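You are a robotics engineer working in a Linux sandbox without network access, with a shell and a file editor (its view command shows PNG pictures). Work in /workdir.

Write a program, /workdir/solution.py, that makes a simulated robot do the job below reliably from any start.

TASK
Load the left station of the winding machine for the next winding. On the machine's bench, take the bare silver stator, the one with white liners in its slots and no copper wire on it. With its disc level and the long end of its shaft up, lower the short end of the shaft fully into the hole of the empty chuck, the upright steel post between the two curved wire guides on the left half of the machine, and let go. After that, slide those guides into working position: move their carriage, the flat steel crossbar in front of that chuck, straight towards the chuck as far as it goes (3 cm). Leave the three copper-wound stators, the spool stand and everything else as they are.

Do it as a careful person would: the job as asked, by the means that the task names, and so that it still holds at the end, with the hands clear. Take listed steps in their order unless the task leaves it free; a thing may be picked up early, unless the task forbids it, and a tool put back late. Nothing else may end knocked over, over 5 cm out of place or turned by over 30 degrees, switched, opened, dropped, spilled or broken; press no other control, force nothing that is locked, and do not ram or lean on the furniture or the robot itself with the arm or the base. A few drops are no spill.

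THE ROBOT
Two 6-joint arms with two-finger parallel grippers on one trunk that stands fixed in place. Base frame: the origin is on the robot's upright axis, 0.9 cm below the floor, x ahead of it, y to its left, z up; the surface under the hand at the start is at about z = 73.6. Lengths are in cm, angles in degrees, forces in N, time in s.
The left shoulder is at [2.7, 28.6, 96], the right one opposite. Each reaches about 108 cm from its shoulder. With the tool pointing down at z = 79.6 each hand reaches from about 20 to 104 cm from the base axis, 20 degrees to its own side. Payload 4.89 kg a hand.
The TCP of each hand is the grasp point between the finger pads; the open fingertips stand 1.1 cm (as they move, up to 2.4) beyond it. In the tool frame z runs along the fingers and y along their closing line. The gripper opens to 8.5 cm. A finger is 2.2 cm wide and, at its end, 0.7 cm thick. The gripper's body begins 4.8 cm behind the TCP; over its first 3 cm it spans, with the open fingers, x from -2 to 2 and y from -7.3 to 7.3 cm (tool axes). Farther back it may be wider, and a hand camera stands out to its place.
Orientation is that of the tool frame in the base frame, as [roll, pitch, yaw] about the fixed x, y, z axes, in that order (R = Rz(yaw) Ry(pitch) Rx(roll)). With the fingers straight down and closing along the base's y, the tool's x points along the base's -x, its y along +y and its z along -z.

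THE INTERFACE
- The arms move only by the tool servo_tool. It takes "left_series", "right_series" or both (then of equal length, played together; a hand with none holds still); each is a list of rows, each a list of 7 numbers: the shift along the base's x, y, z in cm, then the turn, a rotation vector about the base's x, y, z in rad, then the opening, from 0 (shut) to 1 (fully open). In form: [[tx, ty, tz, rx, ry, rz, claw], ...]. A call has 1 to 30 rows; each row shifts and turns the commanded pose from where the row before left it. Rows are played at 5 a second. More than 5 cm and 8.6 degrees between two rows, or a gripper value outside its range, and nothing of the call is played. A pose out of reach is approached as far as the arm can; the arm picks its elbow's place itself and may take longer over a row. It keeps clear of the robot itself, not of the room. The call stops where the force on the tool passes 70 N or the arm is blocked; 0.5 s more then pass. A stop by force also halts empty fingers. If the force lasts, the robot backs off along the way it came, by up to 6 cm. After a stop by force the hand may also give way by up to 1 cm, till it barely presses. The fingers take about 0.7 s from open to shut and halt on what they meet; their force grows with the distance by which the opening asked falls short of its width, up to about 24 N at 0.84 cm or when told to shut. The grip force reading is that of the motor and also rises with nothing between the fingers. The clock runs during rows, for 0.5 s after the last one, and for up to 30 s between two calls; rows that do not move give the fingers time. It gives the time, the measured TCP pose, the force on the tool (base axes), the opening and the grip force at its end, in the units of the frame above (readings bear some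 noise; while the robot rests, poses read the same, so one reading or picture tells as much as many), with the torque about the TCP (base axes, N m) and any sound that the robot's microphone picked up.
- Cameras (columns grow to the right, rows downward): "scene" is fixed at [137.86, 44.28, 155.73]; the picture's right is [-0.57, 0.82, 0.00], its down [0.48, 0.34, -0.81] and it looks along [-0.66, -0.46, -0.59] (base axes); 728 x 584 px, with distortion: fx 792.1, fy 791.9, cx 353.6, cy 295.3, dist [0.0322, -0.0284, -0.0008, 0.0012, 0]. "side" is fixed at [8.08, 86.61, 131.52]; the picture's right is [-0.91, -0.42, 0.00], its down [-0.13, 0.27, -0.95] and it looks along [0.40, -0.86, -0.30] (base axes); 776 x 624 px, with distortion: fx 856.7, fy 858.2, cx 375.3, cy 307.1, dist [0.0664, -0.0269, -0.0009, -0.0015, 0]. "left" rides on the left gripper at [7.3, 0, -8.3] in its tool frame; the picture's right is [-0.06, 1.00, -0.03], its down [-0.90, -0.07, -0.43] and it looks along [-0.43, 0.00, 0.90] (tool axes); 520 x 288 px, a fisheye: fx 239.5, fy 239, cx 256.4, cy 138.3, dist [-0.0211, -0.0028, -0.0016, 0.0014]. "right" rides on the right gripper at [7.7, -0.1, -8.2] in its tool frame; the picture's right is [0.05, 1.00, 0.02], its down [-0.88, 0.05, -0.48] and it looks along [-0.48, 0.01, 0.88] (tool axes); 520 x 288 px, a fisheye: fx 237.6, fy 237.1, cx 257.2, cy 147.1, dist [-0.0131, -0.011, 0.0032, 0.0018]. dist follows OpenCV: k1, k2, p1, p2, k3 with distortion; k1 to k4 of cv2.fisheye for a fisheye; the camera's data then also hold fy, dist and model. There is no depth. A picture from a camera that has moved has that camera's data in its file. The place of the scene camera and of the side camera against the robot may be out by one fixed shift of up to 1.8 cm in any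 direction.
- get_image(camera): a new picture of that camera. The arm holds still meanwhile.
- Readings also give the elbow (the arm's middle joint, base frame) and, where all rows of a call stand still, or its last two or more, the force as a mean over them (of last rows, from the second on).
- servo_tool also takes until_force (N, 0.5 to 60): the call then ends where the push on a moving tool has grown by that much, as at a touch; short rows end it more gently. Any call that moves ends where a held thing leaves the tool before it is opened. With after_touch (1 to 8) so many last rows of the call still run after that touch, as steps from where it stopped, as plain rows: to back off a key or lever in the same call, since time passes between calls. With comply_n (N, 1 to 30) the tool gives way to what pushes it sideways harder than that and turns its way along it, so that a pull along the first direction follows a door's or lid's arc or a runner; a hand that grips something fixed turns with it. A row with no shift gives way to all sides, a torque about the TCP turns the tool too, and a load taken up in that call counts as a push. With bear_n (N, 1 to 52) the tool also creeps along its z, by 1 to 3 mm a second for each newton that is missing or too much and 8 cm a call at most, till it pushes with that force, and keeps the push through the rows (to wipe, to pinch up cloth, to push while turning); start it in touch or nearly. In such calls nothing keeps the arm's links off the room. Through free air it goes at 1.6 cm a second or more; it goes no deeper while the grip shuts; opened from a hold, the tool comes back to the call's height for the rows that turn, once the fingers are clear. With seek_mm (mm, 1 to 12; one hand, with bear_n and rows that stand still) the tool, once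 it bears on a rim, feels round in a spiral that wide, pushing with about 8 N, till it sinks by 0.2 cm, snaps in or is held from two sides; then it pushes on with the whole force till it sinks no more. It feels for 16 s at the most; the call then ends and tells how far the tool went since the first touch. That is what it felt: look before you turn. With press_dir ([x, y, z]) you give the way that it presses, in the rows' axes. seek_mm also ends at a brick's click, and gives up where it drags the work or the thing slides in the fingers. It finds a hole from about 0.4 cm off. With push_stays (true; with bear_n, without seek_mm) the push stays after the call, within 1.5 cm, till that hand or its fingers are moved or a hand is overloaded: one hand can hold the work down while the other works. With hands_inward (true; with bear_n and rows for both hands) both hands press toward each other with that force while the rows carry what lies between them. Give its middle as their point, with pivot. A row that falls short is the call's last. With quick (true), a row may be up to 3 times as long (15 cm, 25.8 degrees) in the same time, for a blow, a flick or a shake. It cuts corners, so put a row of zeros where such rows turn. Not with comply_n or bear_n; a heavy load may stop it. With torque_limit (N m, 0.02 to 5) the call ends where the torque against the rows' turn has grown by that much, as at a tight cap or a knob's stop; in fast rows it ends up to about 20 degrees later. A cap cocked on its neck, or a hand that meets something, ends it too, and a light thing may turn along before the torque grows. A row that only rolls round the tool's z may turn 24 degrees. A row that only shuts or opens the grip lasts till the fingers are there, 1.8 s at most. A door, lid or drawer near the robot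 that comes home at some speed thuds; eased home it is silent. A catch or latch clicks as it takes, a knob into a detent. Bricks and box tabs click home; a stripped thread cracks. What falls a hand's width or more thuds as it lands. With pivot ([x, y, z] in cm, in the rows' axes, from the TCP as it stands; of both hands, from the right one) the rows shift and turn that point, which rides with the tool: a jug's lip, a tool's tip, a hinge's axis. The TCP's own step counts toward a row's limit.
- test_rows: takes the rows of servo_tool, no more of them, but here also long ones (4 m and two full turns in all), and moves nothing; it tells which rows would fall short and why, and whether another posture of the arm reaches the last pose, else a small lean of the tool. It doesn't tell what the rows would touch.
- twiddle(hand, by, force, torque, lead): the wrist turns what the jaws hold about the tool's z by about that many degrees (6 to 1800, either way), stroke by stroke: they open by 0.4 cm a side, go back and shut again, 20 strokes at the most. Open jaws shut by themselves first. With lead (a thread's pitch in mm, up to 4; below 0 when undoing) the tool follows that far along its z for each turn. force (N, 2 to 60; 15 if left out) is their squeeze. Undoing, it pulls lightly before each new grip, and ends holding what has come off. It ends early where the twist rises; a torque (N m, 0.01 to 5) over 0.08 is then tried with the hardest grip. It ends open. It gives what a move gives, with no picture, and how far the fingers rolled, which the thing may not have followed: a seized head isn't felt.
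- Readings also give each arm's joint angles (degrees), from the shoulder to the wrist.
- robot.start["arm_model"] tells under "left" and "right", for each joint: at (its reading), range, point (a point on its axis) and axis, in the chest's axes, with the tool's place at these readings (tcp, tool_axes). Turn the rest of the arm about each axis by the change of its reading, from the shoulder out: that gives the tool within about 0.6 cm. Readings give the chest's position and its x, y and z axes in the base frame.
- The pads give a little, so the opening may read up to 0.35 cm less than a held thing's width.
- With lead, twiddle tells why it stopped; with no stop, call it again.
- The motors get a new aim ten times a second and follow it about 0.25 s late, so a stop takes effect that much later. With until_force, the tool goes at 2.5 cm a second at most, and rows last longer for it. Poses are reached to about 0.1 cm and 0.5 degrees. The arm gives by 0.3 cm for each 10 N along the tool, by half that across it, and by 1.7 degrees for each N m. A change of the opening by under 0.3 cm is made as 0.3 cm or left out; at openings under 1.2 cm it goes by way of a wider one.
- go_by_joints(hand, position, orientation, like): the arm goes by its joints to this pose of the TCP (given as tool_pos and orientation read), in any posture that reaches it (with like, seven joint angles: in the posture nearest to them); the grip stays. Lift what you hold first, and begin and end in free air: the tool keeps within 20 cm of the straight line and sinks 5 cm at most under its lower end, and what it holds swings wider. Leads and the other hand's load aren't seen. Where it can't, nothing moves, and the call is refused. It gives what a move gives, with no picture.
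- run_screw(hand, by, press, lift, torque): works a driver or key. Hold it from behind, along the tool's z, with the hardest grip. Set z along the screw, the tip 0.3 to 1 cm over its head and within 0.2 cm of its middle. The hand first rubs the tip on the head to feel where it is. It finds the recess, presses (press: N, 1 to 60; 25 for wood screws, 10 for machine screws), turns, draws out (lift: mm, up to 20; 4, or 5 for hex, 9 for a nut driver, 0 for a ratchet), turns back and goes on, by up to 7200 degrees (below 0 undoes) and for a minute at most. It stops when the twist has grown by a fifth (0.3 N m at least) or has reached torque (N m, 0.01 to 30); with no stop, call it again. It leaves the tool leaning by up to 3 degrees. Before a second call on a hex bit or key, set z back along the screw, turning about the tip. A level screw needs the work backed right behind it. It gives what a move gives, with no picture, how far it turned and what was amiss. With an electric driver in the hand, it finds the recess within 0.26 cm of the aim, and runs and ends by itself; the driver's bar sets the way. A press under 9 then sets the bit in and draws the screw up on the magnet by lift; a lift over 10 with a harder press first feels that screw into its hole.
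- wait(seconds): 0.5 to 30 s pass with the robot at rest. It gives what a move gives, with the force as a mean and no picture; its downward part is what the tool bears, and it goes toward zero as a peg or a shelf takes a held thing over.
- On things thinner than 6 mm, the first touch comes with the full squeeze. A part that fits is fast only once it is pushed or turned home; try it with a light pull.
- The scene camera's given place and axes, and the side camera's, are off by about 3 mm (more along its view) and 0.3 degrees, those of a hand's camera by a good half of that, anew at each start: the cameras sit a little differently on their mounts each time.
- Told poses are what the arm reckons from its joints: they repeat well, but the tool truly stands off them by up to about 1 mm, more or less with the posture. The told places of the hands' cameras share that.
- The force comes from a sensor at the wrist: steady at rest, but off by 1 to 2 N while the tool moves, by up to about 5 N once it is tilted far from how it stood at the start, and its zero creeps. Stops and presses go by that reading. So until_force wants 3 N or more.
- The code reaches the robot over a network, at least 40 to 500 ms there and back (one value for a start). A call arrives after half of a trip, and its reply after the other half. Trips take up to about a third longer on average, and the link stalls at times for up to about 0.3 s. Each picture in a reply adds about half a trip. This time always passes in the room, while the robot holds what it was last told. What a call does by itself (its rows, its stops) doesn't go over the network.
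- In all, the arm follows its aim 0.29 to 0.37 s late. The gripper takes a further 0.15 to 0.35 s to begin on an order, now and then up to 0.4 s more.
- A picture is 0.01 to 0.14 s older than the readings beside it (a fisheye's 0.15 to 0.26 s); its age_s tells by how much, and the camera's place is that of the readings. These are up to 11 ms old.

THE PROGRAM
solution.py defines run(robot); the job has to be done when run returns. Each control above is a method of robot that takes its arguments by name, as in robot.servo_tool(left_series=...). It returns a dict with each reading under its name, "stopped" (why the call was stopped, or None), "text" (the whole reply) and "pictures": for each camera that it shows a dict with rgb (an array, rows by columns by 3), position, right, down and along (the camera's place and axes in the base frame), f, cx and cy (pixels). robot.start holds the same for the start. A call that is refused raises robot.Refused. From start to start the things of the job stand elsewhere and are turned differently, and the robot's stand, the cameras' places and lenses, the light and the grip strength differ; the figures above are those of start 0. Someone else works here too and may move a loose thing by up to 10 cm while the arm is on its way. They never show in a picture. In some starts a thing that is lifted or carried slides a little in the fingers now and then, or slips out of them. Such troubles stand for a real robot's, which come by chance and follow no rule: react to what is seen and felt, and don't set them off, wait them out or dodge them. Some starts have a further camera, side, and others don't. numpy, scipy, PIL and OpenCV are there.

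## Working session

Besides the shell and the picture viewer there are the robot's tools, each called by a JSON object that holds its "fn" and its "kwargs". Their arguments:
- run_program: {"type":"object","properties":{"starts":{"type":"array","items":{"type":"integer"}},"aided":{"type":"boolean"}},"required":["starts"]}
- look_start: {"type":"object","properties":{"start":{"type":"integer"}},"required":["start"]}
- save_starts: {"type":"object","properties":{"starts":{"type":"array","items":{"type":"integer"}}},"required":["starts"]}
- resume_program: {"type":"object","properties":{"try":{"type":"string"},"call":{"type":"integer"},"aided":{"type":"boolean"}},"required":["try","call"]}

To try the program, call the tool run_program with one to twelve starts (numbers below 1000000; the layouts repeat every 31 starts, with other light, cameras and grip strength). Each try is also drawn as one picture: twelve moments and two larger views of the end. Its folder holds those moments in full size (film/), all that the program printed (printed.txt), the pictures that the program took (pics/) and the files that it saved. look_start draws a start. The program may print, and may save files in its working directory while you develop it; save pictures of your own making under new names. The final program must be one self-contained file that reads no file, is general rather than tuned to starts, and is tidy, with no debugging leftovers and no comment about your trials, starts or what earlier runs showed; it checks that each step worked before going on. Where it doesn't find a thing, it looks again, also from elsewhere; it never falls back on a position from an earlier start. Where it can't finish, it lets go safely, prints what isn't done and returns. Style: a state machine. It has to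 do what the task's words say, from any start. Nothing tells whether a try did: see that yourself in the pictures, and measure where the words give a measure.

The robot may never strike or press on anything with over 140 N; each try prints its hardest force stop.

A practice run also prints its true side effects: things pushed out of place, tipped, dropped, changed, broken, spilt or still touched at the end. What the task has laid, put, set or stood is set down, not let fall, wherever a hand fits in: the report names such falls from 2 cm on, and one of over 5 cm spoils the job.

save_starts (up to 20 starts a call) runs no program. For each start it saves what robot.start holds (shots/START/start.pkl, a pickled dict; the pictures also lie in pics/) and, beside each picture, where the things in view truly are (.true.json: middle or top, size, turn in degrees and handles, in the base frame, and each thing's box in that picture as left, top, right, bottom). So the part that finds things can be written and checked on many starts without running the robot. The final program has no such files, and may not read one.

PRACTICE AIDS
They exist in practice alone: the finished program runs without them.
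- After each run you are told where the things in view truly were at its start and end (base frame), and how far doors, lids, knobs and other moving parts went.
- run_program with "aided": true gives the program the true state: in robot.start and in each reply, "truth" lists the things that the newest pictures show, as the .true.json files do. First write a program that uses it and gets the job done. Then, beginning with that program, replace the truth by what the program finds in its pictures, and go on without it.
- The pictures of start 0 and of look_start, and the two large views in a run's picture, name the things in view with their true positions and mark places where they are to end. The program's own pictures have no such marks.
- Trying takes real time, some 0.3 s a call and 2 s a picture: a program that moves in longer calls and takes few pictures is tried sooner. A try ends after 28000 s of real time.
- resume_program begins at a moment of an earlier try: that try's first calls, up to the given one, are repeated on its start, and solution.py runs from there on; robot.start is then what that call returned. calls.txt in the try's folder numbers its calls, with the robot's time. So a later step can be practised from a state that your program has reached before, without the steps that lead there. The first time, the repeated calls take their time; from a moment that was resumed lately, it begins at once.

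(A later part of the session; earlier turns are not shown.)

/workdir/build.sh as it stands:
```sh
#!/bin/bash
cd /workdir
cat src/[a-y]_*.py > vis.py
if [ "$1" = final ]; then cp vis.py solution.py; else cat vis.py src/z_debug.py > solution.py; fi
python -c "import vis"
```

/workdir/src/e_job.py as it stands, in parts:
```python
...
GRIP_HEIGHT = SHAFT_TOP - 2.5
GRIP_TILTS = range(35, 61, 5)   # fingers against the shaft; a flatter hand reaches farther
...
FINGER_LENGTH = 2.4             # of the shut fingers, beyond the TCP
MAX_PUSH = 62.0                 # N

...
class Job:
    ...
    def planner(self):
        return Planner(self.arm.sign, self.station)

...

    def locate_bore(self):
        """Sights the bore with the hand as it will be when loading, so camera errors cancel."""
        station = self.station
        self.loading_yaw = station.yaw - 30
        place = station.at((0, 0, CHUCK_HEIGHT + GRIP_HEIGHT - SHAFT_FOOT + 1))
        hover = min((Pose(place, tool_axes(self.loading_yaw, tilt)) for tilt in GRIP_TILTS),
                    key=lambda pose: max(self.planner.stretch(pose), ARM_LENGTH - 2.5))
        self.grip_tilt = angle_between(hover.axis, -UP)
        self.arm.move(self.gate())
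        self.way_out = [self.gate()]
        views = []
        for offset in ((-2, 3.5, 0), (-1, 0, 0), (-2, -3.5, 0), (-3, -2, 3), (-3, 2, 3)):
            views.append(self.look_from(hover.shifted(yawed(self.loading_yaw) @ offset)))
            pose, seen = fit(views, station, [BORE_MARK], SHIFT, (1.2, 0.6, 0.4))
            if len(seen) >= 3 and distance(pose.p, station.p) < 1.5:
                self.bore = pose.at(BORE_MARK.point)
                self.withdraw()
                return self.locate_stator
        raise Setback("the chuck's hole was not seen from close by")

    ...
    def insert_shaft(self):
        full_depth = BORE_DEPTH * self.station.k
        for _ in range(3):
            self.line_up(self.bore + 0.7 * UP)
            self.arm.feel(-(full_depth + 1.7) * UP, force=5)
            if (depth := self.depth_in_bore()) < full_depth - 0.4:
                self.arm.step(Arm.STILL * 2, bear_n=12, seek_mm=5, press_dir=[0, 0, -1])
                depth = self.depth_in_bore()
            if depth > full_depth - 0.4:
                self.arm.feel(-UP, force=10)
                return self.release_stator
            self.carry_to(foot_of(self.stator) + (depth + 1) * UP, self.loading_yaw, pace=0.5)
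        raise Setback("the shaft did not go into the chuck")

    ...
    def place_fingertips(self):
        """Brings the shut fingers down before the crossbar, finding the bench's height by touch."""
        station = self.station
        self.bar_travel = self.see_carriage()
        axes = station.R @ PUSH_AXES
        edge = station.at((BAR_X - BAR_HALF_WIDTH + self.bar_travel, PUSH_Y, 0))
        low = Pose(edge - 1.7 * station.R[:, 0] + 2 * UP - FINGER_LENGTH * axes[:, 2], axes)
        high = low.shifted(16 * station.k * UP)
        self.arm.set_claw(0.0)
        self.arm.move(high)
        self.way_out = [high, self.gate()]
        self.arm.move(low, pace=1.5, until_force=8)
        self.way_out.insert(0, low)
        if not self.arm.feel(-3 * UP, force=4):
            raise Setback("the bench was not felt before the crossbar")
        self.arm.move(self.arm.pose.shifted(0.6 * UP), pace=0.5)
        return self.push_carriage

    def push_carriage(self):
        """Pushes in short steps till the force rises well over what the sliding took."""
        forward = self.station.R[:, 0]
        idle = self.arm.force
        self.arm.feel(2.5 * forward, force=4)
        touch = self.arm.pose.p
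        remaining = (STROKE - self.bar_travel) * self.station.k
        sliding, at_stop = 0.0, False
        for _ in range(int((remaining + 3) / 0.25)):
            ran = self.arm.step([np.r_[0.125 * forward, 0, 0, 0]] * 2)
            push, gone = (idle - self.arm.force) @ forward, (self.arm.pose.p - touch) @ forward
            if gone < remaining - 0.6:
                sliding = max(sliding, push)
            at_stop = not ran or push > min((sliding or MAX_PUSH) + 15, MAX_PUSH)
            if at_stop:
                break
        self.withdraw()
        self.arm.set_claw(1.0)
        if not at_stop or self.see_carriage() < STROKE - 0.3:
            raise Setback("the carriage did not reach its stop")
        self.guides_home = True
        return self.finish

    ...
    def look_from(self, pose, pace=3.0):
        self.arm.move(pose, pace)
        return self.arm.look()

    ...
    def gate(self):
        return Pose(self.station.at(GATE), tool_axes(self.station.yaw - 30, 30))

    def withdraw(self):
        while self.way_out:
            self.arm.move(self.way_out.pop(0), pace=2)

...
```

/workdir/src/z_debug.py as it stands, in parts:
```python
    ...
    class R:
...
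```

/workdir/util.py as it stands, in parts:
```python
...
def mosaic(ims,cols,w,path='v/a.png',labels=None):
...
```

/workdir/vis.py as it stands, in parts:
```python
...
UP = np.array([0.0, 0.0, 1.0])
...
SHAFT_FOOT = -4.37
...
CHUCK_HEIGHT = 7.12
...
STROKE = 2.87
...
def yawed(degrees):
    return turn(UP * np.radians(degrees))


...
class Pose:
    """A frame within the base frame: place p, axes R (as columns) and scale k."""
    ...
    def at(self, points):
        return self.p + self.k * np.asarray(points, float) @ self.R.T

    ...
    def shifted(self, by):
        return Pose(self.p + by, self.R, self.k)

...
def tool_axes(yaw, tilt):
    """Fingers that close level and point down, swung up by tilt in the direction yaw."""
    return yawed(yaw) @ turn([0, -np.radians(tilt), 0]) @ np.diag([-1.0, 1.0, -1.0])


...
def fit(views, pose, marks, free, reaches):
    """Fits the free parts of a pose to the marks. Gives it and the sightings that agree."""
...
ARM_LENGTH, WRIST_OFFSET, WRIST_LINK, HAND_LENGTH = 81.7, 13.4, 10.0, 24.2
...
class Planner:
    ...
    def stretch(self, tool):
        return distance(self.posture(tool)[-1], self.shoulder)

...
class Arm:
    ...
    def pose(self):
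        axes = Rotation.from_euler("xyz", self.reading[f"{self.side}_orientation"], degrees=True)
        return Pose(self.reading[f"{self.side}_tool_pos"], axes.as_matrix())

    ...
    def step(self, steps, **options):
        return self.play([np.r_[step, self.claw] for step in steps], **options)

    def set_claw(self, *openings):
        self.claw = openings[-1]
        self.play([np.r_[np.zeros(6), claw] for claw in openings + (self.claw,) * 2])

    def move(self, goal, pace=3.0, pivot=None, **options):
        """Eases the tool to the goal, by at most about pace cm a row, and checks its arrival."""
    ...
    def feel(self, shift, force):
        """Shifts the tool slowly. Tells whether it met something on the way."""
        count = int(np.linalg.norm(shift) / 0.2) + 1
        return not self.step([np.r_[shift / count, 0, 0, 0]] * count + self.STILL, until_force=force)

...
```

{"fn": "run_program", "kwargs": {"starts": [1,2,3,6,8,16]}}

```text
start 1: the program ran to its end; ended at 200 s after 91 calls; force stops 0; side effects: none; picture: runs/007_start1/film.png
truly, at the start (base frame, cm): bare lined stator middle [35.0, 9.2, 77.0], turned -144.0 degrees; left chuck bore top [86.6, 3.0, 75.4], turned -91.0 degrees; left wire guide carriage middle [83.1, 3.1, 76.7], slid to 0.0 (shut 0.0, open 2.8); wound stator middle [65.9, -1.6, 84.3], turned 130.0 degrees; slot liner middle [81.8, -15.2, 89.9], turned -78.0 degrees; slot liner middle [81.9, -19.5, 89.9], turned -95.0 degrees; small green screwdriver middle [58.8, -18.0, 71.7], turned 87.0 degrees; slot liner middle [82.1, -24.9, 89.9], turned -92.0 degrees; grey spool stand middle [66.0, -4.2, 75.7], turned -91.0 degrees; slot wedge middle [65.4, -15.5, 71.5], turned 1.0 degrees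; slot liner middle [84.1, -14.7, 89.9], turned -71.0 degrees; orange wedge dish middle [65.6, -19.1, 71.6], turned -91.0 degrees; slot liner middle [84.2, -19.5, 89.9], turned -97.0 degrees; rusty wound stator middle [65.8, -30.2, 76.7], turned -160.0 degrees; slot liner clump middle [84.2, -17.8, 88.2], turned -88.0 degrees; long hex key middle [61.6, -27.7, 71.3], turned -173.0 degrees
truly, at the end (base frame, cm): bare lined stator middle [86.5, 3.0, 81.5], turned -76.0 degrees; left chuck bore top [86.6, 3.0, 75.4], turned -91.0 degrees; left wire guide carriage middle [85.9, 3.0, 76.7], slid to 2.82 (shut 0.0, open 2.8); wound stator middle [65.9, -1.6, 84.3], turned 130.0 degrees; left emergency stop head middle [61.6, 16.7, 73.3], turned to -0.0 degrees (shut 0.0, open 45.0); left emergency stop middle [61.6, 16.7, 72.9], slid to -0.0 (shut 0.0, open 0.5); cutting pliers middle [65.2, 10.7, 71.5], turned 23.0 degrees; cutting pliers handle middle [64.4, 12.6, 71.5], turned to -0.0 degrees (shut 0.0, open -28.0); left start button middle [59.0, 13.9, 72.0], slid to -0.0 (shut 0.0, open 0.4); grey spool stand middle [66.0, -4.2, 75.7], turned -91.0 degrees; left pause button middle [59.1, 19.3, 72.0], slid to -0.0 (shut 0.0, open 0.4); left chuck middle [86.5, 3.0, 75.8], turned to 0.0 degrees (shut 0.0, open 360.0); slot liner middle [81.8, -15.2, 89.9], turned -78.0 degrees; slot liner middle [84.1, -14.7, 89.9], turned -71.0 degrees; slot liner middle [86.4, -14.9, 89.9], turned -88.0 degrees; slot liner middle [88.8, -14.9, 89.9], turned -76.0 degrees
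truly, parts that move: left wire guide carriage slides from 0 (shut) to 28 (open) mm: 0 at the start, 0 to 28.2 on the way, 28.2 at the end; left pause button slides from 0 (shut) to 4 (open) mm: -0 at the start, -0 to -0 on the way, -0 at the end; left emergency stop head turns from 0 (shut) to 45 (open) degrees: -0 at the start, -0 to -0 on the way, -0 at the end; left emergency stop slides from 0 (shut) to 5 (open) mm: -0 at the start, -0 to -0 on the way, -0 at the end; left start button slides from 0 (shut) to 4 (open) mm: -0 at the start, -0 to -0 on the way, -0 at the end; cutting pliers handle turns from 0 (shut) to -28 (open) degrees: -0 at the start, -0 to -0 on the way, -0 at the end; left speed dial turns from -60 (shut) to 60 (open) degrees: 60 at the start, 60 to 60 on the way, 60 at the end; left chuck turns from 0 (shut) to 360 (open) degrees: 0 at the start, 0 to 0 on the way, 0 at the end
Done.

start 2: the program ran to its end; ended at 185 s after 94 calls; force stops 0; side effects: none; picture: runs/007_start2/film.png
truly, at the start (base frame, cm): bare lined stator middle [32.3, -10.0, 78.9], turned -56.0 degrees; left chuck bore top [81.2, 11.2, 77.2], turned -90.0 degrees; left wire guide carriage middle [77.6, 11.2, 78.6], slid to 0.0 (shut 0.0, open 2.9); slot liner middle [76.9, -17.7, 92.2], turned -91.0 degrees; slot liner middle [77.2, -22.6, 92.2], turned -102.0 degrees; slot liner middle [76.6, -11.9, 92.2], turned -94.0 degrees; slot liner middle [79.4, -17.7, 92.2], turned -71.0 degrees; slot liner middle [79.7, -22.7, 92.2], turned -75.0 degrees; slot liner middle [79.1, -11.9, 92.2], turned -96.0 degrees; slot liner middle [76.4, -7.4, 92.2], turned -76.0 degrees; slot liner clump middle [79.6, -20.7, 90.4], turned -87.0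 degrees; slot liner middle [81.9, -17.7, 92.2], turned -95.0 degrees; slot liner clump middle [79.1, -10.0, 90.4], turned -87.0 degrees; slot liner middle [82.1, -22.6, 92.2], turned -102.0 degrees; slot liner middle [81.6, -11.7, 92.2], turned -102.0 degrees; slot liner middle [78.8, -6.8, 92.2], turned -70.0 degrees
truly, at the end (base frame, cm): bare lined stator middle [81.1, 11.2, 83.4], turned 7.0 degrees; left chuck bore top [81.2, 11.2, 77.2], turned -90.0 degrees; left wire guide carriage middle [80.5, 11.1, 78.6], slid to 2.9 (shut 0.0, open 2.9); wound stator middle [60.0, 6.0, 86.4], turned 131.0 degrees; left emergency stop head middle [55.2, 24.7, 75.0], turned to -0.0 degrees (shut 0.0, open 45.0); left emergency stop middle [55.2, 24.7, 74.6], slid to -0.0 (shut 0.0, open 0.5); cutting pliers middle [60.5, 20.8, 73.2], turned 40.0 degrees; cutting pliers handle middle [59.2, 22.3, 73.2], turned to -0.0 degrees (shut 0.0, open -28.0); left start button middle [52.6, 21.8, 73.7], slid to -0.0 (shut 0.0, open 0.4); left pause button middle [52.6, 27.4, 73.7], slid to -0.0 (shut 0.0, open 0.4); grey spool stand middle [60.2, 3.4, 77.5], turned -90.0 degrees; left chuck screw middle [79.0, 11.2, 78.3], turned to 0.0 degrees (shut 0.0, open 360.0); left chuck middle [81.1, 11.2, 77.6], turned to -0.0 degrees (shut 0.0, open 360.0); slot liner middle [76.4, -7.4, 92.2], turned -76.0 degrees; slot liner middle [78.8, -6.8, 92.2], turned -70.0 degrees; slot liner middle [81.3, -6.9, 92.2], turned -87.0 degrees
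truly, parts that move: left wire guide carriage slides from 0 (shut) to 29 (open) mm: 0 at the start, 0 to 29 on the way, 29 at the end; left emergency stop head turns from 0 (shut) to 45 (open) degrees: -0 at the start, -0 to -0 on the way, -0 at the end; left emergency stop slides from 0 (shut) to 5 (open) mm: -0 at the start, -0 to -0 on the way, -0 at the end; cutting pliers handle turns from 0 (shut) to -28 (open) degrees: -0 at the start, -0 to -0 on the way, -0 at the end; left pause button slides from 0 (shut) to 4 (open) mm: -0 at the start, -0 to -0 on the way, -0 at the end; left chuck screw turns from 0 (shut) to 360 (open) degrees: 0 at the start, 0 to 0 on the way, 0 at the end; left start button slides from 0 (shut) to 4 (open) mm: -0 at the start, -0 to -0 on the way, -0 at the end; left chuck turns from 0 (shut) to 360 (open) degrees: 0 at the start, 0 to 0 on the way, -0 at the end
Done.

start 3: the program ran to its end; ended at 268 s after 125 calls; force stops 0; side effects: none; picture: runs/007_start3/film.png
truly, at the start (base frame, cm): bare lined stator middle [53.3, -8.0, 87.9], turned 161.0 degrees; left chuck bore top [95.9, -13.3, 86.1], turned -95.0 degrees; left wire guide carriage middle [92.0, -13.0, 87.5], slid to 0.0 (shut 0.0, open 3.2); wound stator middle [72.1, -17.0, 96.2], turned 126.0 degrees; small green screwdriver middle [60.7, -39.1, 87.6], turned -78.0 degrees; grey spool stand middle [72.0, -19.9, 86.4], turned -95.0 degrees; long hex key middle [62.2, -47.3, 81.3], turned -145.0 degrees; orange wedge dish middle [70.4, -36.9, 81.7], turned -95.0 degrees; right start button middle [60.4, -49.7, 82.2], slid to -0.0 (shut 0.0, open 0.4); slot liner middle [89.2, -33.8, 103.0], turned -81.0 degrees; rusty wound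 stator middle [69.8, -49.5, 87.5], turned -164.0 degrees; slot liner middle [89.0, -38.6, 103.0], turned -99.0 degrees; right emergency stop head middle [62.9, -52.9, 83.6], turned to -0.0 degrees (shut 0.0, open 45.0); right emergency stop middle [62.9, -52.9, 83.2], slid to -0.0 (shut 0.0, open 0.5); slot liner middle [88.8, -44.7, 103.0], turned -96.0 degrees; left pause button middle [65.9, 7.3, 82.2], slid to -0.0 (shut 0.0, open 0.4)
truly, at the end (base frame, cm): bare lined stator middle [53.3, -8.0, 87.9], turned 161.0 degrees; left chuck bore top [95.9, -13.3, 86.1], turned -95.0 degrees; left wire guide carriage middle [92.0, -13.0, 87.5], slid to 0.0 (shut 0.0, open 3.2); wound stator middle [72.1, -17.0, 96.2], turned 126.0 degrees; left emergency stop head middle [68.5, 4.1, 83.6], turned to -0.0 degrees (shut 0.0, open 45.0); left emergency stop middle [68.5, 4.1, 83.2], slid to -0.0 (shut 0.0, open 0.5); cutting pliers middle [72.8, -0.9, 81.7], turned 40.0 degrees; cutting pliers handle middle [71.3, 0.9, 81.6], turned to -0.0 degrees (shut 0.0, open -28.0); left start button middle [65.4, 1.1, 82.2], slid to -0.0 (shut 0.0, open 0.4); left pause button middle [65.9, 7.3, 82.2], slid to -0.0 (shut 0.0, open 0.4); grey spool stand middle [72.0, -19.9, 86.4], turned -95.0 degrees; left chuck screw middle [93.5, -13.1, 87.3], turned to 0.0 degrees (shut 0.0, open 360.0); left chuck middle [95.9, -13.3, 86.5], turned to 0.0 degrees (shut 0.0, open 360.0); slot liner middle [89.2, -33.8, 103.0], turned -81.0 degrees; slot liner middle [91.8, -33.5, 103.0], turned -75.0 degrees; slot liner middle [94.4, -33.8, 103.0], turned -92.0 degrees
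truly, parts that move: left wire guide carriage slides from 0 (shut) to 32 (open) mm: 0 at the start, 0 to 0 on the way, 0 at the end; right start button slides from 0 (shut) to 4 (open) mm: -0 at the start, -0 to -0 on the way, -0 at the end; right emergency stop head turns from 0 (shut) to 45 (open) degrees: -0 at the start, -0 to -0 on the way, -0 at the end; right emergency stop slides from 0 (shut) to 5 (open) mm: -0 at the start, -0 to -0 on the way, -0 at the end; left pause button slides from 0 (shut) to 4 (open) mm: -0 at the start, -0 to -0 on the way, -0 at the end; left emergency stop head turns from 0 (shut) to 45 (open) degrees: -0 at the start, -0 to -0 on the way, -0 at the end; left emergency stop slides from 0 (shut) to 5 (open) mm: -0 at the start, -0 to -0 on the way, -0 at the end; left start button slides from 0 (shut) to 4 (open) mm: -0 at the start, -0 to -0 on the way, -0 at the end
Not done: the bare stator is not seated in the left chuck.
Not done: the wire guides are not confirmed in working position.
Reason: the chuck's hole was not seen from close by.

start 6: the program ran to its end; ended at 189 s after 99 calls; force stops 0; side effects: none; picture: runs/007_start6/film.png
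truly, at the start (base frame, cm): bare lined stator middle [45.2, -42.1, 77.7], turned -4.0 degrees; left chuck bore top [85.1, 3.4, 76.1], turned -88.0 degrees; left wire guide carriage middle [81.7, 3.2, 77.4], slid to 0.0 (shut 0.0, open 2.8); right emergency stop head middle [60.9, -34.6, 74.0], turned to -0.0 degrees (shut 0.0, open 45.0); rusty wound stator middle [66.5, -30.9, 77.4], turned -156.0 degrees; right emergency stop middle [60.9, -34.6, 73.6], slid to -0.0 (shut 0.0, open 0.5); right start button middle [58.4, -32.1, 72.7], slid to -0.0 (shut 0.0, open 0.4); slot liner middle [83.0, -29.1, 90.7], turned -100.0 degrees; right pause button middle [58.2, -37.5, 72.7], slid to -0.0 (shut 0.0, open 0.4); slot liner middle [82.5, -24.6, 90.7], turned -88.0 degrees; small green screwdriver middle [58.8, -19.2, 72.5], turned 90.0 degrees; long hex key middle [62.9, -28.1, 72.0], turned -171.0 degrees; slot liner middle [82.0, -19.4, 90.7], turned -92.0 degrees; slot liner middle [85.2, -29.1, 90.7], turned -73.0 degrees; slot liner middle [84.8, -24.6, 90.7], turned -68.0 degrees; slot liner clump middle [85.1, -27.3, 89.0], turned -85.0 degrees
truly, at the end (base frame, cm): bare lined stator middle [85.1, 3.4, 82.1], turned 33.0 degrees; left chuck bore top [85.1, 3.4, 76.1], turned -88.0 degrees; left wire guide carriage middle [84.5, 3.3, 77.4], slid to 2.81 (shut 0.0, open 2.8); wound stator middle [64.9, -2.5, 85.0], turned 134.0 degrees; left emergency stop head middle [59.4, 15.4, 74.0], turned to -0.0 degrees (shut 0.0, open 45.0); left emergency stop middle [59.4, 15.4, 73.6], slid to -0.0 (shut 0.0, open 0.5); left start button middle [57.1, 12.5, 72.7], slid to -0.0 (shut 0.0, open 0.4); cutting pliers middle [59.6, 8.5, 72.3], turned 44.0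 degrees; cutting pliers handle middle [58.3, 10.0, 72.2], turned to -0.0 degrees (shut 0.0, open -28.0); left pause button middle [56.8, 17.9, 72.7], slid to -0.0 (shut 0.0, open 0.4); grey spool stand middle [65.1, -5.0, 76.4], turned -88.0 degrees; left chuck screw middle [83.0, 3.3, 77.2], turned to -0.0 degrees (shut 0.0, open 360.0); left chuck middle [85.1, 3.4, 76.5], turned to -0.0 degrees (shut 0.0, open 360.0); slot liner middle [81.6, -15.2, 90.7], turned -74.0 degrees; slot liner middle [83.8, -14.6, 90.7], turned -68.0 degrees; slot liner middle [86.1, -14.6, 90.7], turned -85.0 degrees
truly, parts that move: left wire guide carriage slides from 0 (shut) to 28 (open) mm: 0 at the start, 0 to 28.1 on the way, 28.1 at the end; right emergency stop head turns from 0 (shut) to 45 (open) degrees: -0 at the start, -0 to -0 on the way, -0 at the end; right emergency stop slides from 0 (shut) to 5 (open) mm: -0 at the start, -0 to -0 on the way, -0 at the end; right start button slides from 0 (shut) to 4 (open) mm: -0 at the start, -0 to -0 on the way, -0 at the end; right pause button slides from 0 (shut) to 4 (open) mm: -0 at the start, -0 to -0 on the way, -0 at the end; left emergency stop head turns from 0 (shut) to 45 (open) degrees: -0 at the start, -0 to -0 on the way, -0 at the end; left emergency stop slides from 0 (shut) to 5 (open) mm: -0 at the start, -0 to -0 on the way, -0 at the end; left pause button slides from 0 (shut) to 4 (open) mm: -0 at the start, -0 to -0 on the way, -0 at the end
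Done.

start 8: the program ran to its end; ended at 199 s after 92 calls; force stops 0; side effects: none; picture: runs/007_start8/film.png
truly, at the start (base frame, cm): bare lined stator middle [55.6, 1.1, 88.1], turned 42.0 degrees; left chuck bore top [98.4, -1.8, 86.2], turned -93.0 degrees; left wire guide carriage middle [94.4, -1.6, 87.7], slid to 0.0 (shut 0.0, open 3.2); wound stator middle [74.8, -6.2, 96.3], turned 128.0 degrees; small green screwdriver middle [63.8, -24.6, 82.0], turned 55.0 degrees; left pause button middle [67.9, 17.8, 82.3], slid to -0.0 (shut 0.0, open 0.4); left emergency stop head middle [70.5, 14.6, 83.8], turned to -0.0 degrees (shut 0.0, open 45.0); grey spool stand middle [74.8, -9.1, 86.6], turned -93.0 degrees; left emergency stop middle [70.5, 14.6, 83.3], slid to -0.0 (shut 0.0, open 0.5); left start button middle [67.6, 11.6, 82.3], slid to -0.0 (shut 0.0, open 0.4); right start button middle [64.3, -39.1, 82.3], slid to -0.0 (shut 0.0, open 0.4); long hex key middle [67.1, -36.4, 81.5], turned -165.0 degrees; orange wedge dish middle [73.8, -26.1, 81.9], turned -93.0 degrees; right emergency stop head middle [66.8, -42.3, 83.8], turned to -0.0 degrees (shut 0.0, open 45.0); right emergency stop middle [66.8, -42.3, 83.3], slid to -0.0 (shut 0.0, open 0.5); rusty wound stator middle [73.6, -38.7, 87.7], turned -162.0 degrees
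truly, at the end (base frame, cm): bare lined stator middle [98.4, -1.9, 93.1], turned 43.0 degrees; left chuck bore top [98.4, -1.8, 86.2], turned -93.0 degrees; left wire guide carriage middle [97.6, -1.8, 87.7], slid to 3.2 (shut 0.0, open 3.2); wound stator middle [74.8, -6.2, 96.3], turned 128.0 degrees; left emergency stop head middle [70.5, 14.6, 83.8], turned to -0.0 degrees (shut 0.0, open 45.0); left emergency stop middle [70.5, 14.6, 83.3], slid to -0.0 (shut 0.0, open 0.5); cutting pliers middle [76.8, 8.8, 81.9], turned 24.0 degrees; cutting pliers handle middle [75.8, 10.9, 81.8], turned to -0.0 degrees (shut 0.0, open -28.0); left start button middle [67.6, 11.6, 82.3], slid to -0.0 (shut 0.0, open 0.4); left pause button middle [67.9, 17.8, 82.3], slid to -0.0 (shut 0.0, open 0.4); grey spool stand middle [74.8, -9.1, 86.6], turned -93.0 degrees; left chuck screw middle [96.0, -1.7, 87.4], turned to 0.0 degrees (shut 0.0, open 360.0); left chuck middle [98.3, -1.8, 86.7], turned to -0.0 degrees (shut 0.0, open 360.0); slot liner middle [92.2, -22.3, 102.7], turned -80.0 degrees; slot liner middle [94.8, -21.8, 102.7], turned -73.0 degrees; slot liner middle [97.5, -22.0, 102.7], turned -90.0 degrees
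truly, parts that move: left wire guide carriage slides from 0 (shut) to 32 (open) mm: 0 at the start, 0 to 32 on the way, 32 at the end; left pause button slides from 0 (shut) to 4 (open) mm: -0 at the start, -0 to -0 on the way, -0 at the end; left emergency stop head turns from 0 (shut) to 45 (open) degrees: -0 at the start, -0 to -0 on the way, -0 at the end; left emergency stop slides from 0 (shut) to 5 (open) mm: -0 at the start, -0 to -0 on the way, -0 at the end; left start button slides from 0 (shut) to 4 (open) mm: -0 at the start, -0 to -0 on the way, -0 at the end; right start button slides from 0 (shut) to 4 (open) mm: -0 at the start, -0 to -0 on the way, -0 at the end; right emergency stop head turns from 0 (shut) to 45 (open) degrees: -0 at the start, -0 to -0 on the way, -0 at the end; right emergency stop slides from 0 (shut) to 5 (open) mm: -0 at the start, -0 to -0 on the way, -0 at the end
Done.

start 16: the program ran to its end; ended at 240 s after 110 calls; force stops 0; side effects: none; picture: runs/007_start16/film.png
truly, at the start (base frame, cm): bare lined stator middle [48.6, 15.3, 75.7], turned -12.0 degrees; left chuck bore top [92.9, -3.1, 74.2], turned -94.0 degrees; left wire guide carriage middle [89.5, -2.9, 75.4], slid to 0.0 (shut 0.0, open 2.8); wound stator middle [72.4, -6.5, 82.9], turned 127.0 degrees; small green screwdriver middle [59.5, -20.7, 70.5], turned 53.0 degrees; slot liner middle [87.0, -20.3, 88.8], turned -81.0 degrees; slot liner middle [86.9, -24.7, 88.8], turned -98.0 degrees; right start button middle [62.7, -34.9, 70.8], slid to -0.0 (shut 0.0, open 0.4); grey spool stand middle [72.4, -9.0, 74.5], turned -94.0 degrees; slot liner middle [86.7, -30.4, 88.8], turned -95.0 degrees; right emergency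 stop head middle [64.8, -37.6, 72.1], turned to -0.0 degrees (shut 0.0, open 45.0); long hex key middle [65.4, -32.8, 70.1], turned -155.0 degrees; right emergency stop middle [64.8, -37.6, 71.7], slid to -0.0 (shut 0.0, open 0.5); rusty wound stator middle [70.8, -34.7, 75.4], turned -163.0 degrees; orange wedge dish middle [71.2, -23.7, 70.4], turned -94.0 degrees; left pause button middle [66.8, 14.4, 70.8], slid to -0.0 (shut 0.0, open 0.4)
truly, at the end (base frame, cm): bare lined stator middle [93.0, -3.1, 80.1], turned -67.0 degrees; left chuck bore top [92.9, -3.1, 74.2], turned -94.0 degrees; left wire guide carriage middle [92.3, -3.1, 75.4], slid to 2.78 (shut 0.0, open 2.8); wound stator middle [72.4, -6.5, 82.9], turned 127.0 degrees; left emergency stop head middle [69.1, 11.6, 72.1], turned to -0.0 degrees (shut 0.0, open 45.0); left emergency stop middle [69.1, 11.6, 71.7], slid to -0.0 (shut 0.0, open 0.5); cutting pliers handle middle [75.8, 8.4, 70.3], turned to -0.0 degrees (shut 0.0, open -28.0); cutting pliers middle [76.7, 6.8, 70.3], turned 31.0 degrees; left start button middle [66.5, 9.0, 70.8], slid to -0.0 (shut 0.0, open 0.4); left pause button middle [66.8, 14.4, 70.8], slid to -0.0 (shut 0.0, open 0.4); grey spool stand middle [72.4, -9.0, 74.5], turned -94.0 degrees; left chuck screw middle [90.9, -2.9, 75.2], turned to 0.0 degrees (shut 0.0, open 360.0); slot liner middle [87.0, -20.3, 88.8], turned -81.0 degrees; left chuck middle [92.9, -3.1, 74.5], turned to -0.0 degrees (shut 0.0, open 360.0); slot liner middle [89.4, -19.9, 88.8], turned -74.0 degrees; slot liner middle [91.8, -20.2, 88.8], turned -91.0 degrees
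truly, parts that move: left wire guide carriage slides from 0 (shut) to 28 (open) mm: 0 at the start, 0 to 27.8 on the way, 27.8 at the end; right start button slides from 0 (shut) to 4 (open) mm: -0 at the start, -0 to -0 on the way, -0 at the end; right emergency stop head turns from 0 (shut) to 45 (open) degrees: -0 at the start, -0 to -0 on the way, -0 at the end; right emergency stop slides from 0 (shut) to 5 (open) mm: -0 at the start, -0 to -0 on the way, -0 at the end; left pause button slides from 0 (shut) to 4 (open) mm: -0 at the start, -0 to -0 on the way, -0 at the end; left emergency stop head turns from 0 (shut) to 45 (open) degrees: -0 at the start, -0 to -0 on the way, -0 at the end; left emergency stop slides from 0 (shut) to 5 (open) mm: -0 at the start, -0 to -0 on the way, -0 at the end; left start button slides from 0 (shut) to 4 (open) mm: -0 at the start, -0 to -0 on the way, -0 at the end
Done.
```

```bash
cd /workdir && python summ.py 007
```

```text
start1 ^ LOAD $ | tilt 35 lean 0.5 seat [-0.07 -0.01 -2.55] seeks 0 slide 0.10 push [7.5] 26.0 travel -0.02 2.95
start2 ^ LOAD $ | tilt 35 lean 0.0 seat [-0.03  0.08 -2.65] seeks 0 slide 0.12 push [41.8] 57.7 travel 0.03 2.94
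start3 mr St Bo !the chuck's hole was not seen from close by")! RECOVER mr St Bo !the chuck's hole was not seen from close by")! RECOVER mr St Bo !the chuck's hole was not seen from close by")! RECOVER mr St Bo !the chuck's hole was not seen from close by")! RECOVER mr St Bo !the chuck's hole was not seen from close by")! RECOVER mr St Bo !the chuck's hole was not seen from close by")! GIVE_UP | tilt  lean seat  seeks 0 slide 0.00 push [] 0 travel
start6 ^ LOAD $ | tilt 35 lean 0.1 seat [-0.02  0.02 -2.54] seeks 1 slide 0.08 push [10.3] 29.3 travel 0.00 2.93
start8 ^ LOAD $ | tilt 45 lean 0.2 seat [ 0.06 -0.09 -2.96] seeks 1 slide 0.31 push [22.6] 40.1 travel -0.01 2.93
start16 ^ rea loc mea LOAD $ | tilt 35 lean 0.3 26.4 seat [ 0.03  0.01 -2.51] seeks 1 slide 0.39 push [42.5] 62.4 travel 0.02 2.94
```

```bash
cd /workdir && ls runs/007_start3/pics | head -16 | tr '\n' ' '; sed -n 8,28p runs/007_start3/log.txt | cut -c1-150; python - <<'E'
from util import *
fs=sorted(glob.glob('runs/007_start3/pics/*left.png'))
ims=[cv2.imread(f)[...,::-1] for f in fs[3:7]]+[cv2.imread(sorted(glob.glob(f'runs/007_start{n}/pics/*left.png'))[4])[...,::-1] for n in (8,6)]
mosaic(ims,2,520,labels=[3,3,3,3,8,6])
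E
```

```text
000_left.json 000_left.png 000_right.json 000_right.png 000_scene.json 000_scene.png 000_side.json 000_side.png 008_left.json 008_left.png 010_left.json 010_left.png 014_left.json 014_left.png 017_left.json 017_left.png   #6 pic 1
  #7 t17.4 12 [  4.02 -17.94  -0.01]  -> [68.06, 4.04, 115.99] F [-1.1, 1.0, 0.3] w 8.52  
  #8 pic 2
= station [ 95.78 -13.15  80.98] -4.8 1.119 None
STATE locate_bore
  #9 t24.8 12 [ 6.35 -4.18 -1.45]  -> [74.44, -0.14, 114.52] F [-2.5, 2.0, 0.5] w 8.52  
  #10 t29.2 17 [ 21.69  -9.   -13.58]  -> [96.08, -9.18, 100.96] F [-3.7, 2.1, 1.6] w 8.52  
  #11 pic 3
  #12 t31.5 4 [-1.12 -3.4  -0.02]  -> [94.93, -12.5, 100.89] F [-3.3, 2.5, 2.1] w 8.52  
  #13 pic 4
  #14 t33.8 4 [-2.79 -2.39  0.05]  -> [92.17, -14.92, 100.97] F [-3.1, 2.8, 1.1] w 8.52  
  #15 pic 5
  #16 t36.0 4 [0.   1.84 2.97]  -> [92.17, -13.1, 103.92] F [-3.4, 2.0, 0.9] w 8.52  
  #17 pic 6
  #18 t38.5 5 [2.29 3.3  0.02]  -> [94.47, -9.74, 103.91] F [-4.3, 2.1, 0.9] w 8.52  
  #19 pic 7
EXC locate_bore Setback("the chuck's hole was not seen from close by")
STATE recover
  #20 t44.4 22 [-20.06   9.6   10.63]  -> [74.44, -0.15, 114.55] F [-1.6, 1.1, 0.2] w 8.52  
  #21 t46.0 3 [0. 0. 0.]  -> [74.44, -0.15, 114.55] F [-1.6, 1.2, 0.4] w 8.52  
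STATE make_room
```

View /workdir/v/a.png

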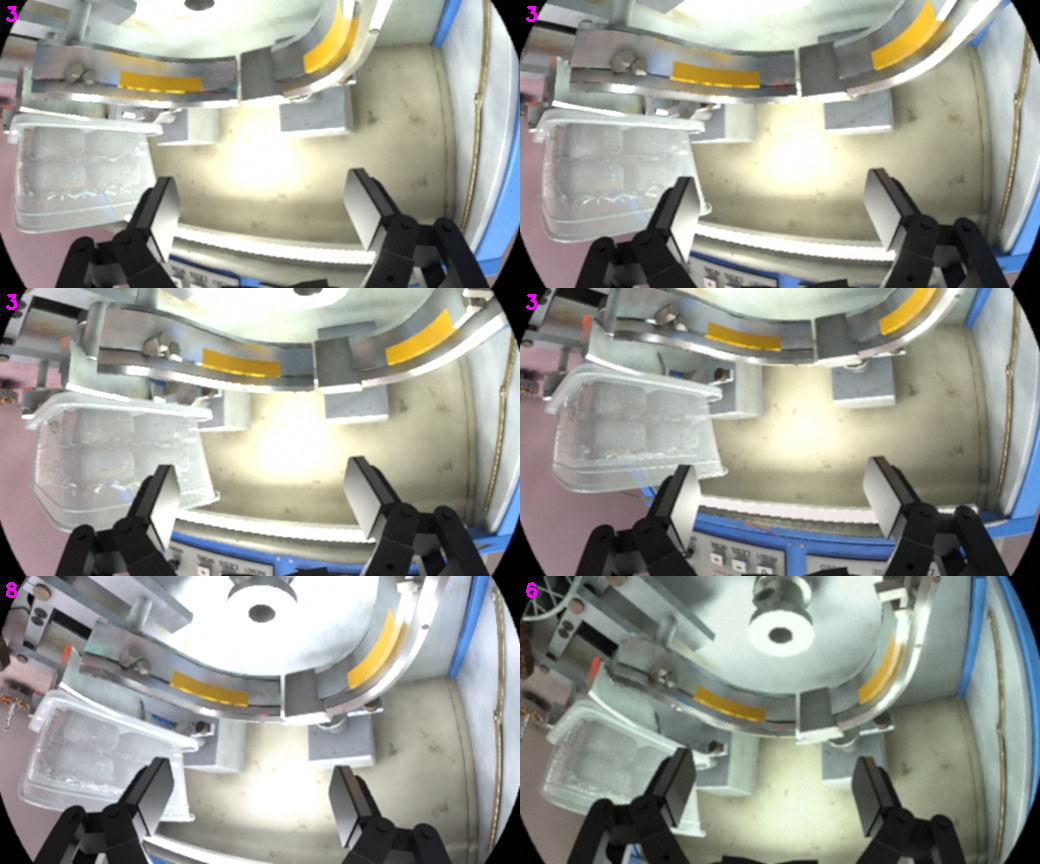

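```bash
cd /workdir && for n in 16 8; do echo == $n; awk '/STATE grip_shaft/,/STATE carry_st/' runs/007_start$n/log.txt | grep -v " pic " | cut -c1-150; awk '/STATE insert/,/STATE place/' runs/007_start$n/log.txt | grep -v " pic " | sed 's/stopped in row.*now lies on the//' | cut -c1-330 | tail -11; done; awk '/STATE push/,/STATE fin/' runs/007_start16/log.txt | grep -o -- '-> .* w ' | tail -12 | head -8
```

```text
== 16
STATE grip_shaft
  #43 t104.8 9 [0. 0. 0.]  -> [48.13, 8.89, 78.7] F [1.5, 2.1, 0.6] w 1.29  
= check_hold foot [-46.9    4.55   0.17] lean 26.2 k 0.967 inhand [-0.01 -0.02  0.01] 35.7 yaw 22 tobore [-44.88   7.75  -6.58] 
STATE lift_stator
  #45 t111.0 23 [-0.27 -4.14  0.67]  -> [47.89, 4.83, 79.37] F [2.4, 1.3, 0.0] w 1.29  
= check_hold foot [-46.93   4.56  -0.14] lean 0.3 k 0.967 inhand [ 0.02 -0.05 -0.01] 35.8 yaw 20 tobore [-44.9    7.76  -6.88] 
  #47 t114.3 9 [-0.01 -0.04  2.8 ]  -> [47.82, 4.7, 82.13] F [1.4, 1.0, -15.0] w 1.29  
= check_hold foot [-46.94   4.5    2.71] lean 0.1 k 0.967 inhand [-0.03 -0.02  0.03] 35.8 yaw 20 tobore [-44.92   7.71  -4.12] 
STATE carry_stator
= check_hold foot [0.07 0.08 7.69] lean 0.2 k 0.967 inhand [ 0.26 -0.02  0.24] 36.2 yaw -34 tobore [ 0.1  -0.02  0.69] 
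  #67 t148.1 24 [ 0.    0.   -4.29] {'until_force': 5} -> [92.88, -3.03, 86.65] F [1.3, 0.0, -11.1] w 1.29  row's line, as far along as the tool got"}
= check_hold foot [0.04 0.13 7.02] lean 0.2 k 0.967 inhand [ 0.27 -0.01  0.25] 36.2 yaw -34 tobore [0.08 0.04 0.04] 
  #69 t153.6 4 [0. 0. 0.] {'bear_n': 12, 'seek_mm': 5, 'press_dir': [0, 0, -1]} -> [92.73, -3.03, 84.07] F [2.8, -0.3, -6.9] w 1.29 stopped in row 4 (left hand): it sank and bears again, or is held from two sides; the commanded pose is now the measured one {'the left tool went since the first touch': [-0.11, 0.0, -2.59], 'stoppe
= check_hold foot [-0.12  0.07  4.37] lean 0.1 k 0.967 inhand [ 0.25 -0.02  0.24] 36.3 yaw -34 tobore [-0.08 -0.02 -2.52] 
  #71 t156.0 8 [ 0.  0. -1.] {'until_force': 10} -> [92.73, -2.99, 84.07] F [4.3, -0.9, -9.3] w 1.29  row's line, as far along as the tool got"}
STATE release_stator
  #72 t160.2 6 [0. 0. 0.]  -> [92.76, -3.07, 84.11] F [1.6, 0.0, 0.2] w 8.51  
  #73 t164.4 12 [-4.16  2.9   6.96]  -> [88.64, -0.19, 90.93] F [1.4, 0.5, -0.7] w 8.51  
= release_stator foot [-0.01  0.1   4.38] lean 0.2 k 0.967 inhand [0.23 0.01 8.74] 36.0 yaw -34 tobore [ 0.03  0.01 -2.51] 
STATE place_fingertips
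== 8
STATE grip_shaft
  #31 t76.0 9 [0. 0. 0.]  -> [55.55, 1.04, 92.15] F [0.0, -0.1, -0.5] w 1.44  
= check_hold foot [-38.51   0.35  -0.1 ] lean 0.2 k 1.118 inhand [-0.04 -0.14  0.06] 44.7 yaw -40 tobore [-42.82   2.85  -8.01] 
STATE lift_stator
  #33 t78.0 3 [ 0.03 -0.02 -0.  ]  -> [55.57, 1.07, 92.16] F [0.9, 0.7, -0.7] w 1.44  
= check_hold foot [-38.52   0.36  -0.1 ] lean 0.3 k 1.118 inhand [-0.04 -0.13  0.06] 44.8 yaw -40 tobore [-42.83   2.86  -8.01] 
  #35 t81.1 8 [ 0.   -0.06  2.5 ]  -> [55.6, 0.93, 94.6] F [-0.1, 0.1, -13.9] w 1.44  
= check_hold foot [-38.51   0.31   2.11] lean 0.2 k 1.118 inhand [-0.05 -0.13  0.05] 44.8 yaw -40 tobore [-42.82   2.8   -5.55] 
STATE carry_stator
= check_hold foot [-0.02  0.04  7.72] lean 0.4 k 1.118 inhand [ 0.15 -0.12  0.2 ] 44.6 yaw -33 tobore [-0.03  0.02  0.7 ] 
  #51 t108.2 26 [ 0.    0.   -4.69] {'until_force': 5} -> [98.41, -1.82, 100.38] F [0.2, -0.2, -9.7] w 1.4  row's line, as far along as the tool got"}
= check_hold foot [-0.05  0.12  7.07] lean 0.4 k 1.118 inhand [ 0.16 -0.12  0.19] 44.7 yaw -33 tobore [-0.06  0.11 -0.02] 
  #53 t115.3 4 [0. 0. 0.] {'bear_n': 12, 'seek_mm': 5, 'press_dir': [0, 0, -1]} -> [98.44, -1.94, 97.4] F [0.9, -1.1, -8.2] w 1.4 stopped in row 4 (left hand): it sank and bears again, or is held from two sides; the commanded pose is now the measured one {'the left tool went since the first touch': [0.06, -0.1, -2.98], 'stopped 
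= check_hold foot [ 0.05 -0.04  4.41] lean 0.2 k 1.118 inhand [ 0.17 -0.12  0.16] 44.6 yaw -33 tobore [ 0.04 -0.07 -2.99] 
  #55 t117.7 8 [ 0.  0. -1.] {'until_force': 10} -> [98.43, -1.91, 97.4] F [-0.2, -1.0, -8.4] w 1.4  row's line, as far along as the tool got"}
STATE release_stator
  #56 t121.9 6 [0. 0. 0.]  -> [98.44, -1.93, 97.4] F [-0.5, -0.8, -0.3] w 8.51  
  #57 t125.2 12 [-4.2   2.75  7.  ]  -> [94.34, 0.84, 104.31] F [0.5, 0.3, -0.7] w 8.51  
= release_stator foot [ 0.07 -0.06  4.43] lean 0.4 k 1.118 inhand [ 1.47 -0.18  8.55] 44.3 yaw -33 tobore [ 0.06 -0.09 -2.96] 
STATE place_fingertips
-> [82.38, 1.77, 73.14] F [-42.3, 10.0, 10.8] w 
-> [82.56, 1.73, 73.12] F [-41.8, 10.0, 10.2] w 
-> [82.84, 1.72, 73.13] F [-42.5, 10.2, 9.8] w 
-> [82.88, 1.72, 73.14] F [-50.3, 11.6, 11.0] w 
-> [82.89, 1.71, 73.14] F [-54.4, 12.6, 12.2] w 
-> [82.9, 1.72, 73.15] F [-62.4, 13.7, 13.8] w 
-> [81.24, 1.89, 74.2] F [1.1, -0.3, 0.1] w 
-> [79.41, 1.99, 74.33] F [1.1, 0.0, -0.7] w 
```

```bash
cd /workdir && cat > ed.py <<'E'
class Ed:
    def __init__(s,f): s.f='/workdir/src/'+f; s.s=open(s.f).read()
    def __call__(s,a,b):
        assert s.s.count(a)==1,(a,s.s.count(a)); s.s=s.s.replace(a,b); open(s.f,'w').write(s.s)
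    def span(s,a,b,new):
        i=s.s.index(a); j=s.s.index(b,i); s.s=s.s[:i]+new+s.s[j:]; open(s.f,'w').write(s.s)
E
python - <<'E'
from ed import Ed
e=Ed('e_job.py')
e.span('    def locate_bore','            pose, seen = fit(views, station','''    def locate_bore(self):
        """Sights the bore with the hand much as it will be when loading, so camera errors cancel."""
        station = self.station
        yaw = self.loading_yaw = station.yaw - 30
        place = station.at((0, 0, CHUCK_HEIGHT + GRIP_HEIGHT - SHAFT_FOOT + 1))
        self.grip_tilt = min(GRIP_TILTS, key=lambda tilt: max(
            self.planner.stretch(Pose(place, tool_axes(yaw, tilt))), ARM_LENGTH - 2))
        hover = Pose(place, tool_axes(yaw, min(self.grip_tilt, 45)))
        back = 2 + (self.grip_tilt - GRIP_TILTS[0]) / 8
        self.arm.move(self.gate())
        self.way_out = [self.gate()]
        views = []
        for aside, up in ((3.5, 0), (0, 0), (-3.5, 0), (-2, 2.5), (2, 2.5)):
            views.append(self.look_from(hover.shifted(yawed(yaw) @ (-back, aside, up))))
''')
e('''        for _ in range(3):
            self.line_up''','''        for press in (12, 20, 30):
            self.line_up''')
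e("bear_n=12,","bear_n=press,")
e("self.arm.pose.shifted(0.6 * UP)","self.arm.pose.shifted(0.45 * UP)")
e.span('        """Pushes in short steps','        self.withdraw()\n        self.arm.set_claw(1.0)\n        if not at_stop','''        """Pushes in short steps till the carriage stays put under a force that still grows."""
        forward = self.station.R[:, 0]
        idle = self.arm.force
        self.arm.feel(2.5 * forward, force=4)
        touch = self.arm.pose.p
        remaining = (STROKE - self.bar_travel) * self.station.k
        sliding, at_stop = 0.0, False
        for _ in range(int((remaining + 3) / 0.2)):
            before = self.arm.pose.p
            ran = self.arm.step([np.r_[0.1 * forward, 0, 0, 0]] * 2)
            push = (idle - self.arm.force) @ forward
            if (self.arm.pose.p - before) @ forward > 0.1:
                sliding = max(sliding, push)
            near_end = sliding and (self.arm.pose.p - touch) @ forward > remaining - 0.6
            if at_stop := not ran or push > MAX_PUSH or (near_end and push > sliding + 9):
                break
''')
e("MAX_PUSH = 62.0","MAX_PUSH = 58.0")
E
./build.sh; awk '/STATE push/,/STATE fin/' runs/007_start16/log.txt | grep -o -- '-> .* w ' | head -2
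```

```text
-> [80.02, 1.95, 73.11] F [0.1, 0.0, -0.5] w 
-> [80.03, 1.94, 73.11] F [-7.4, 3.2, 2.5] w 
```

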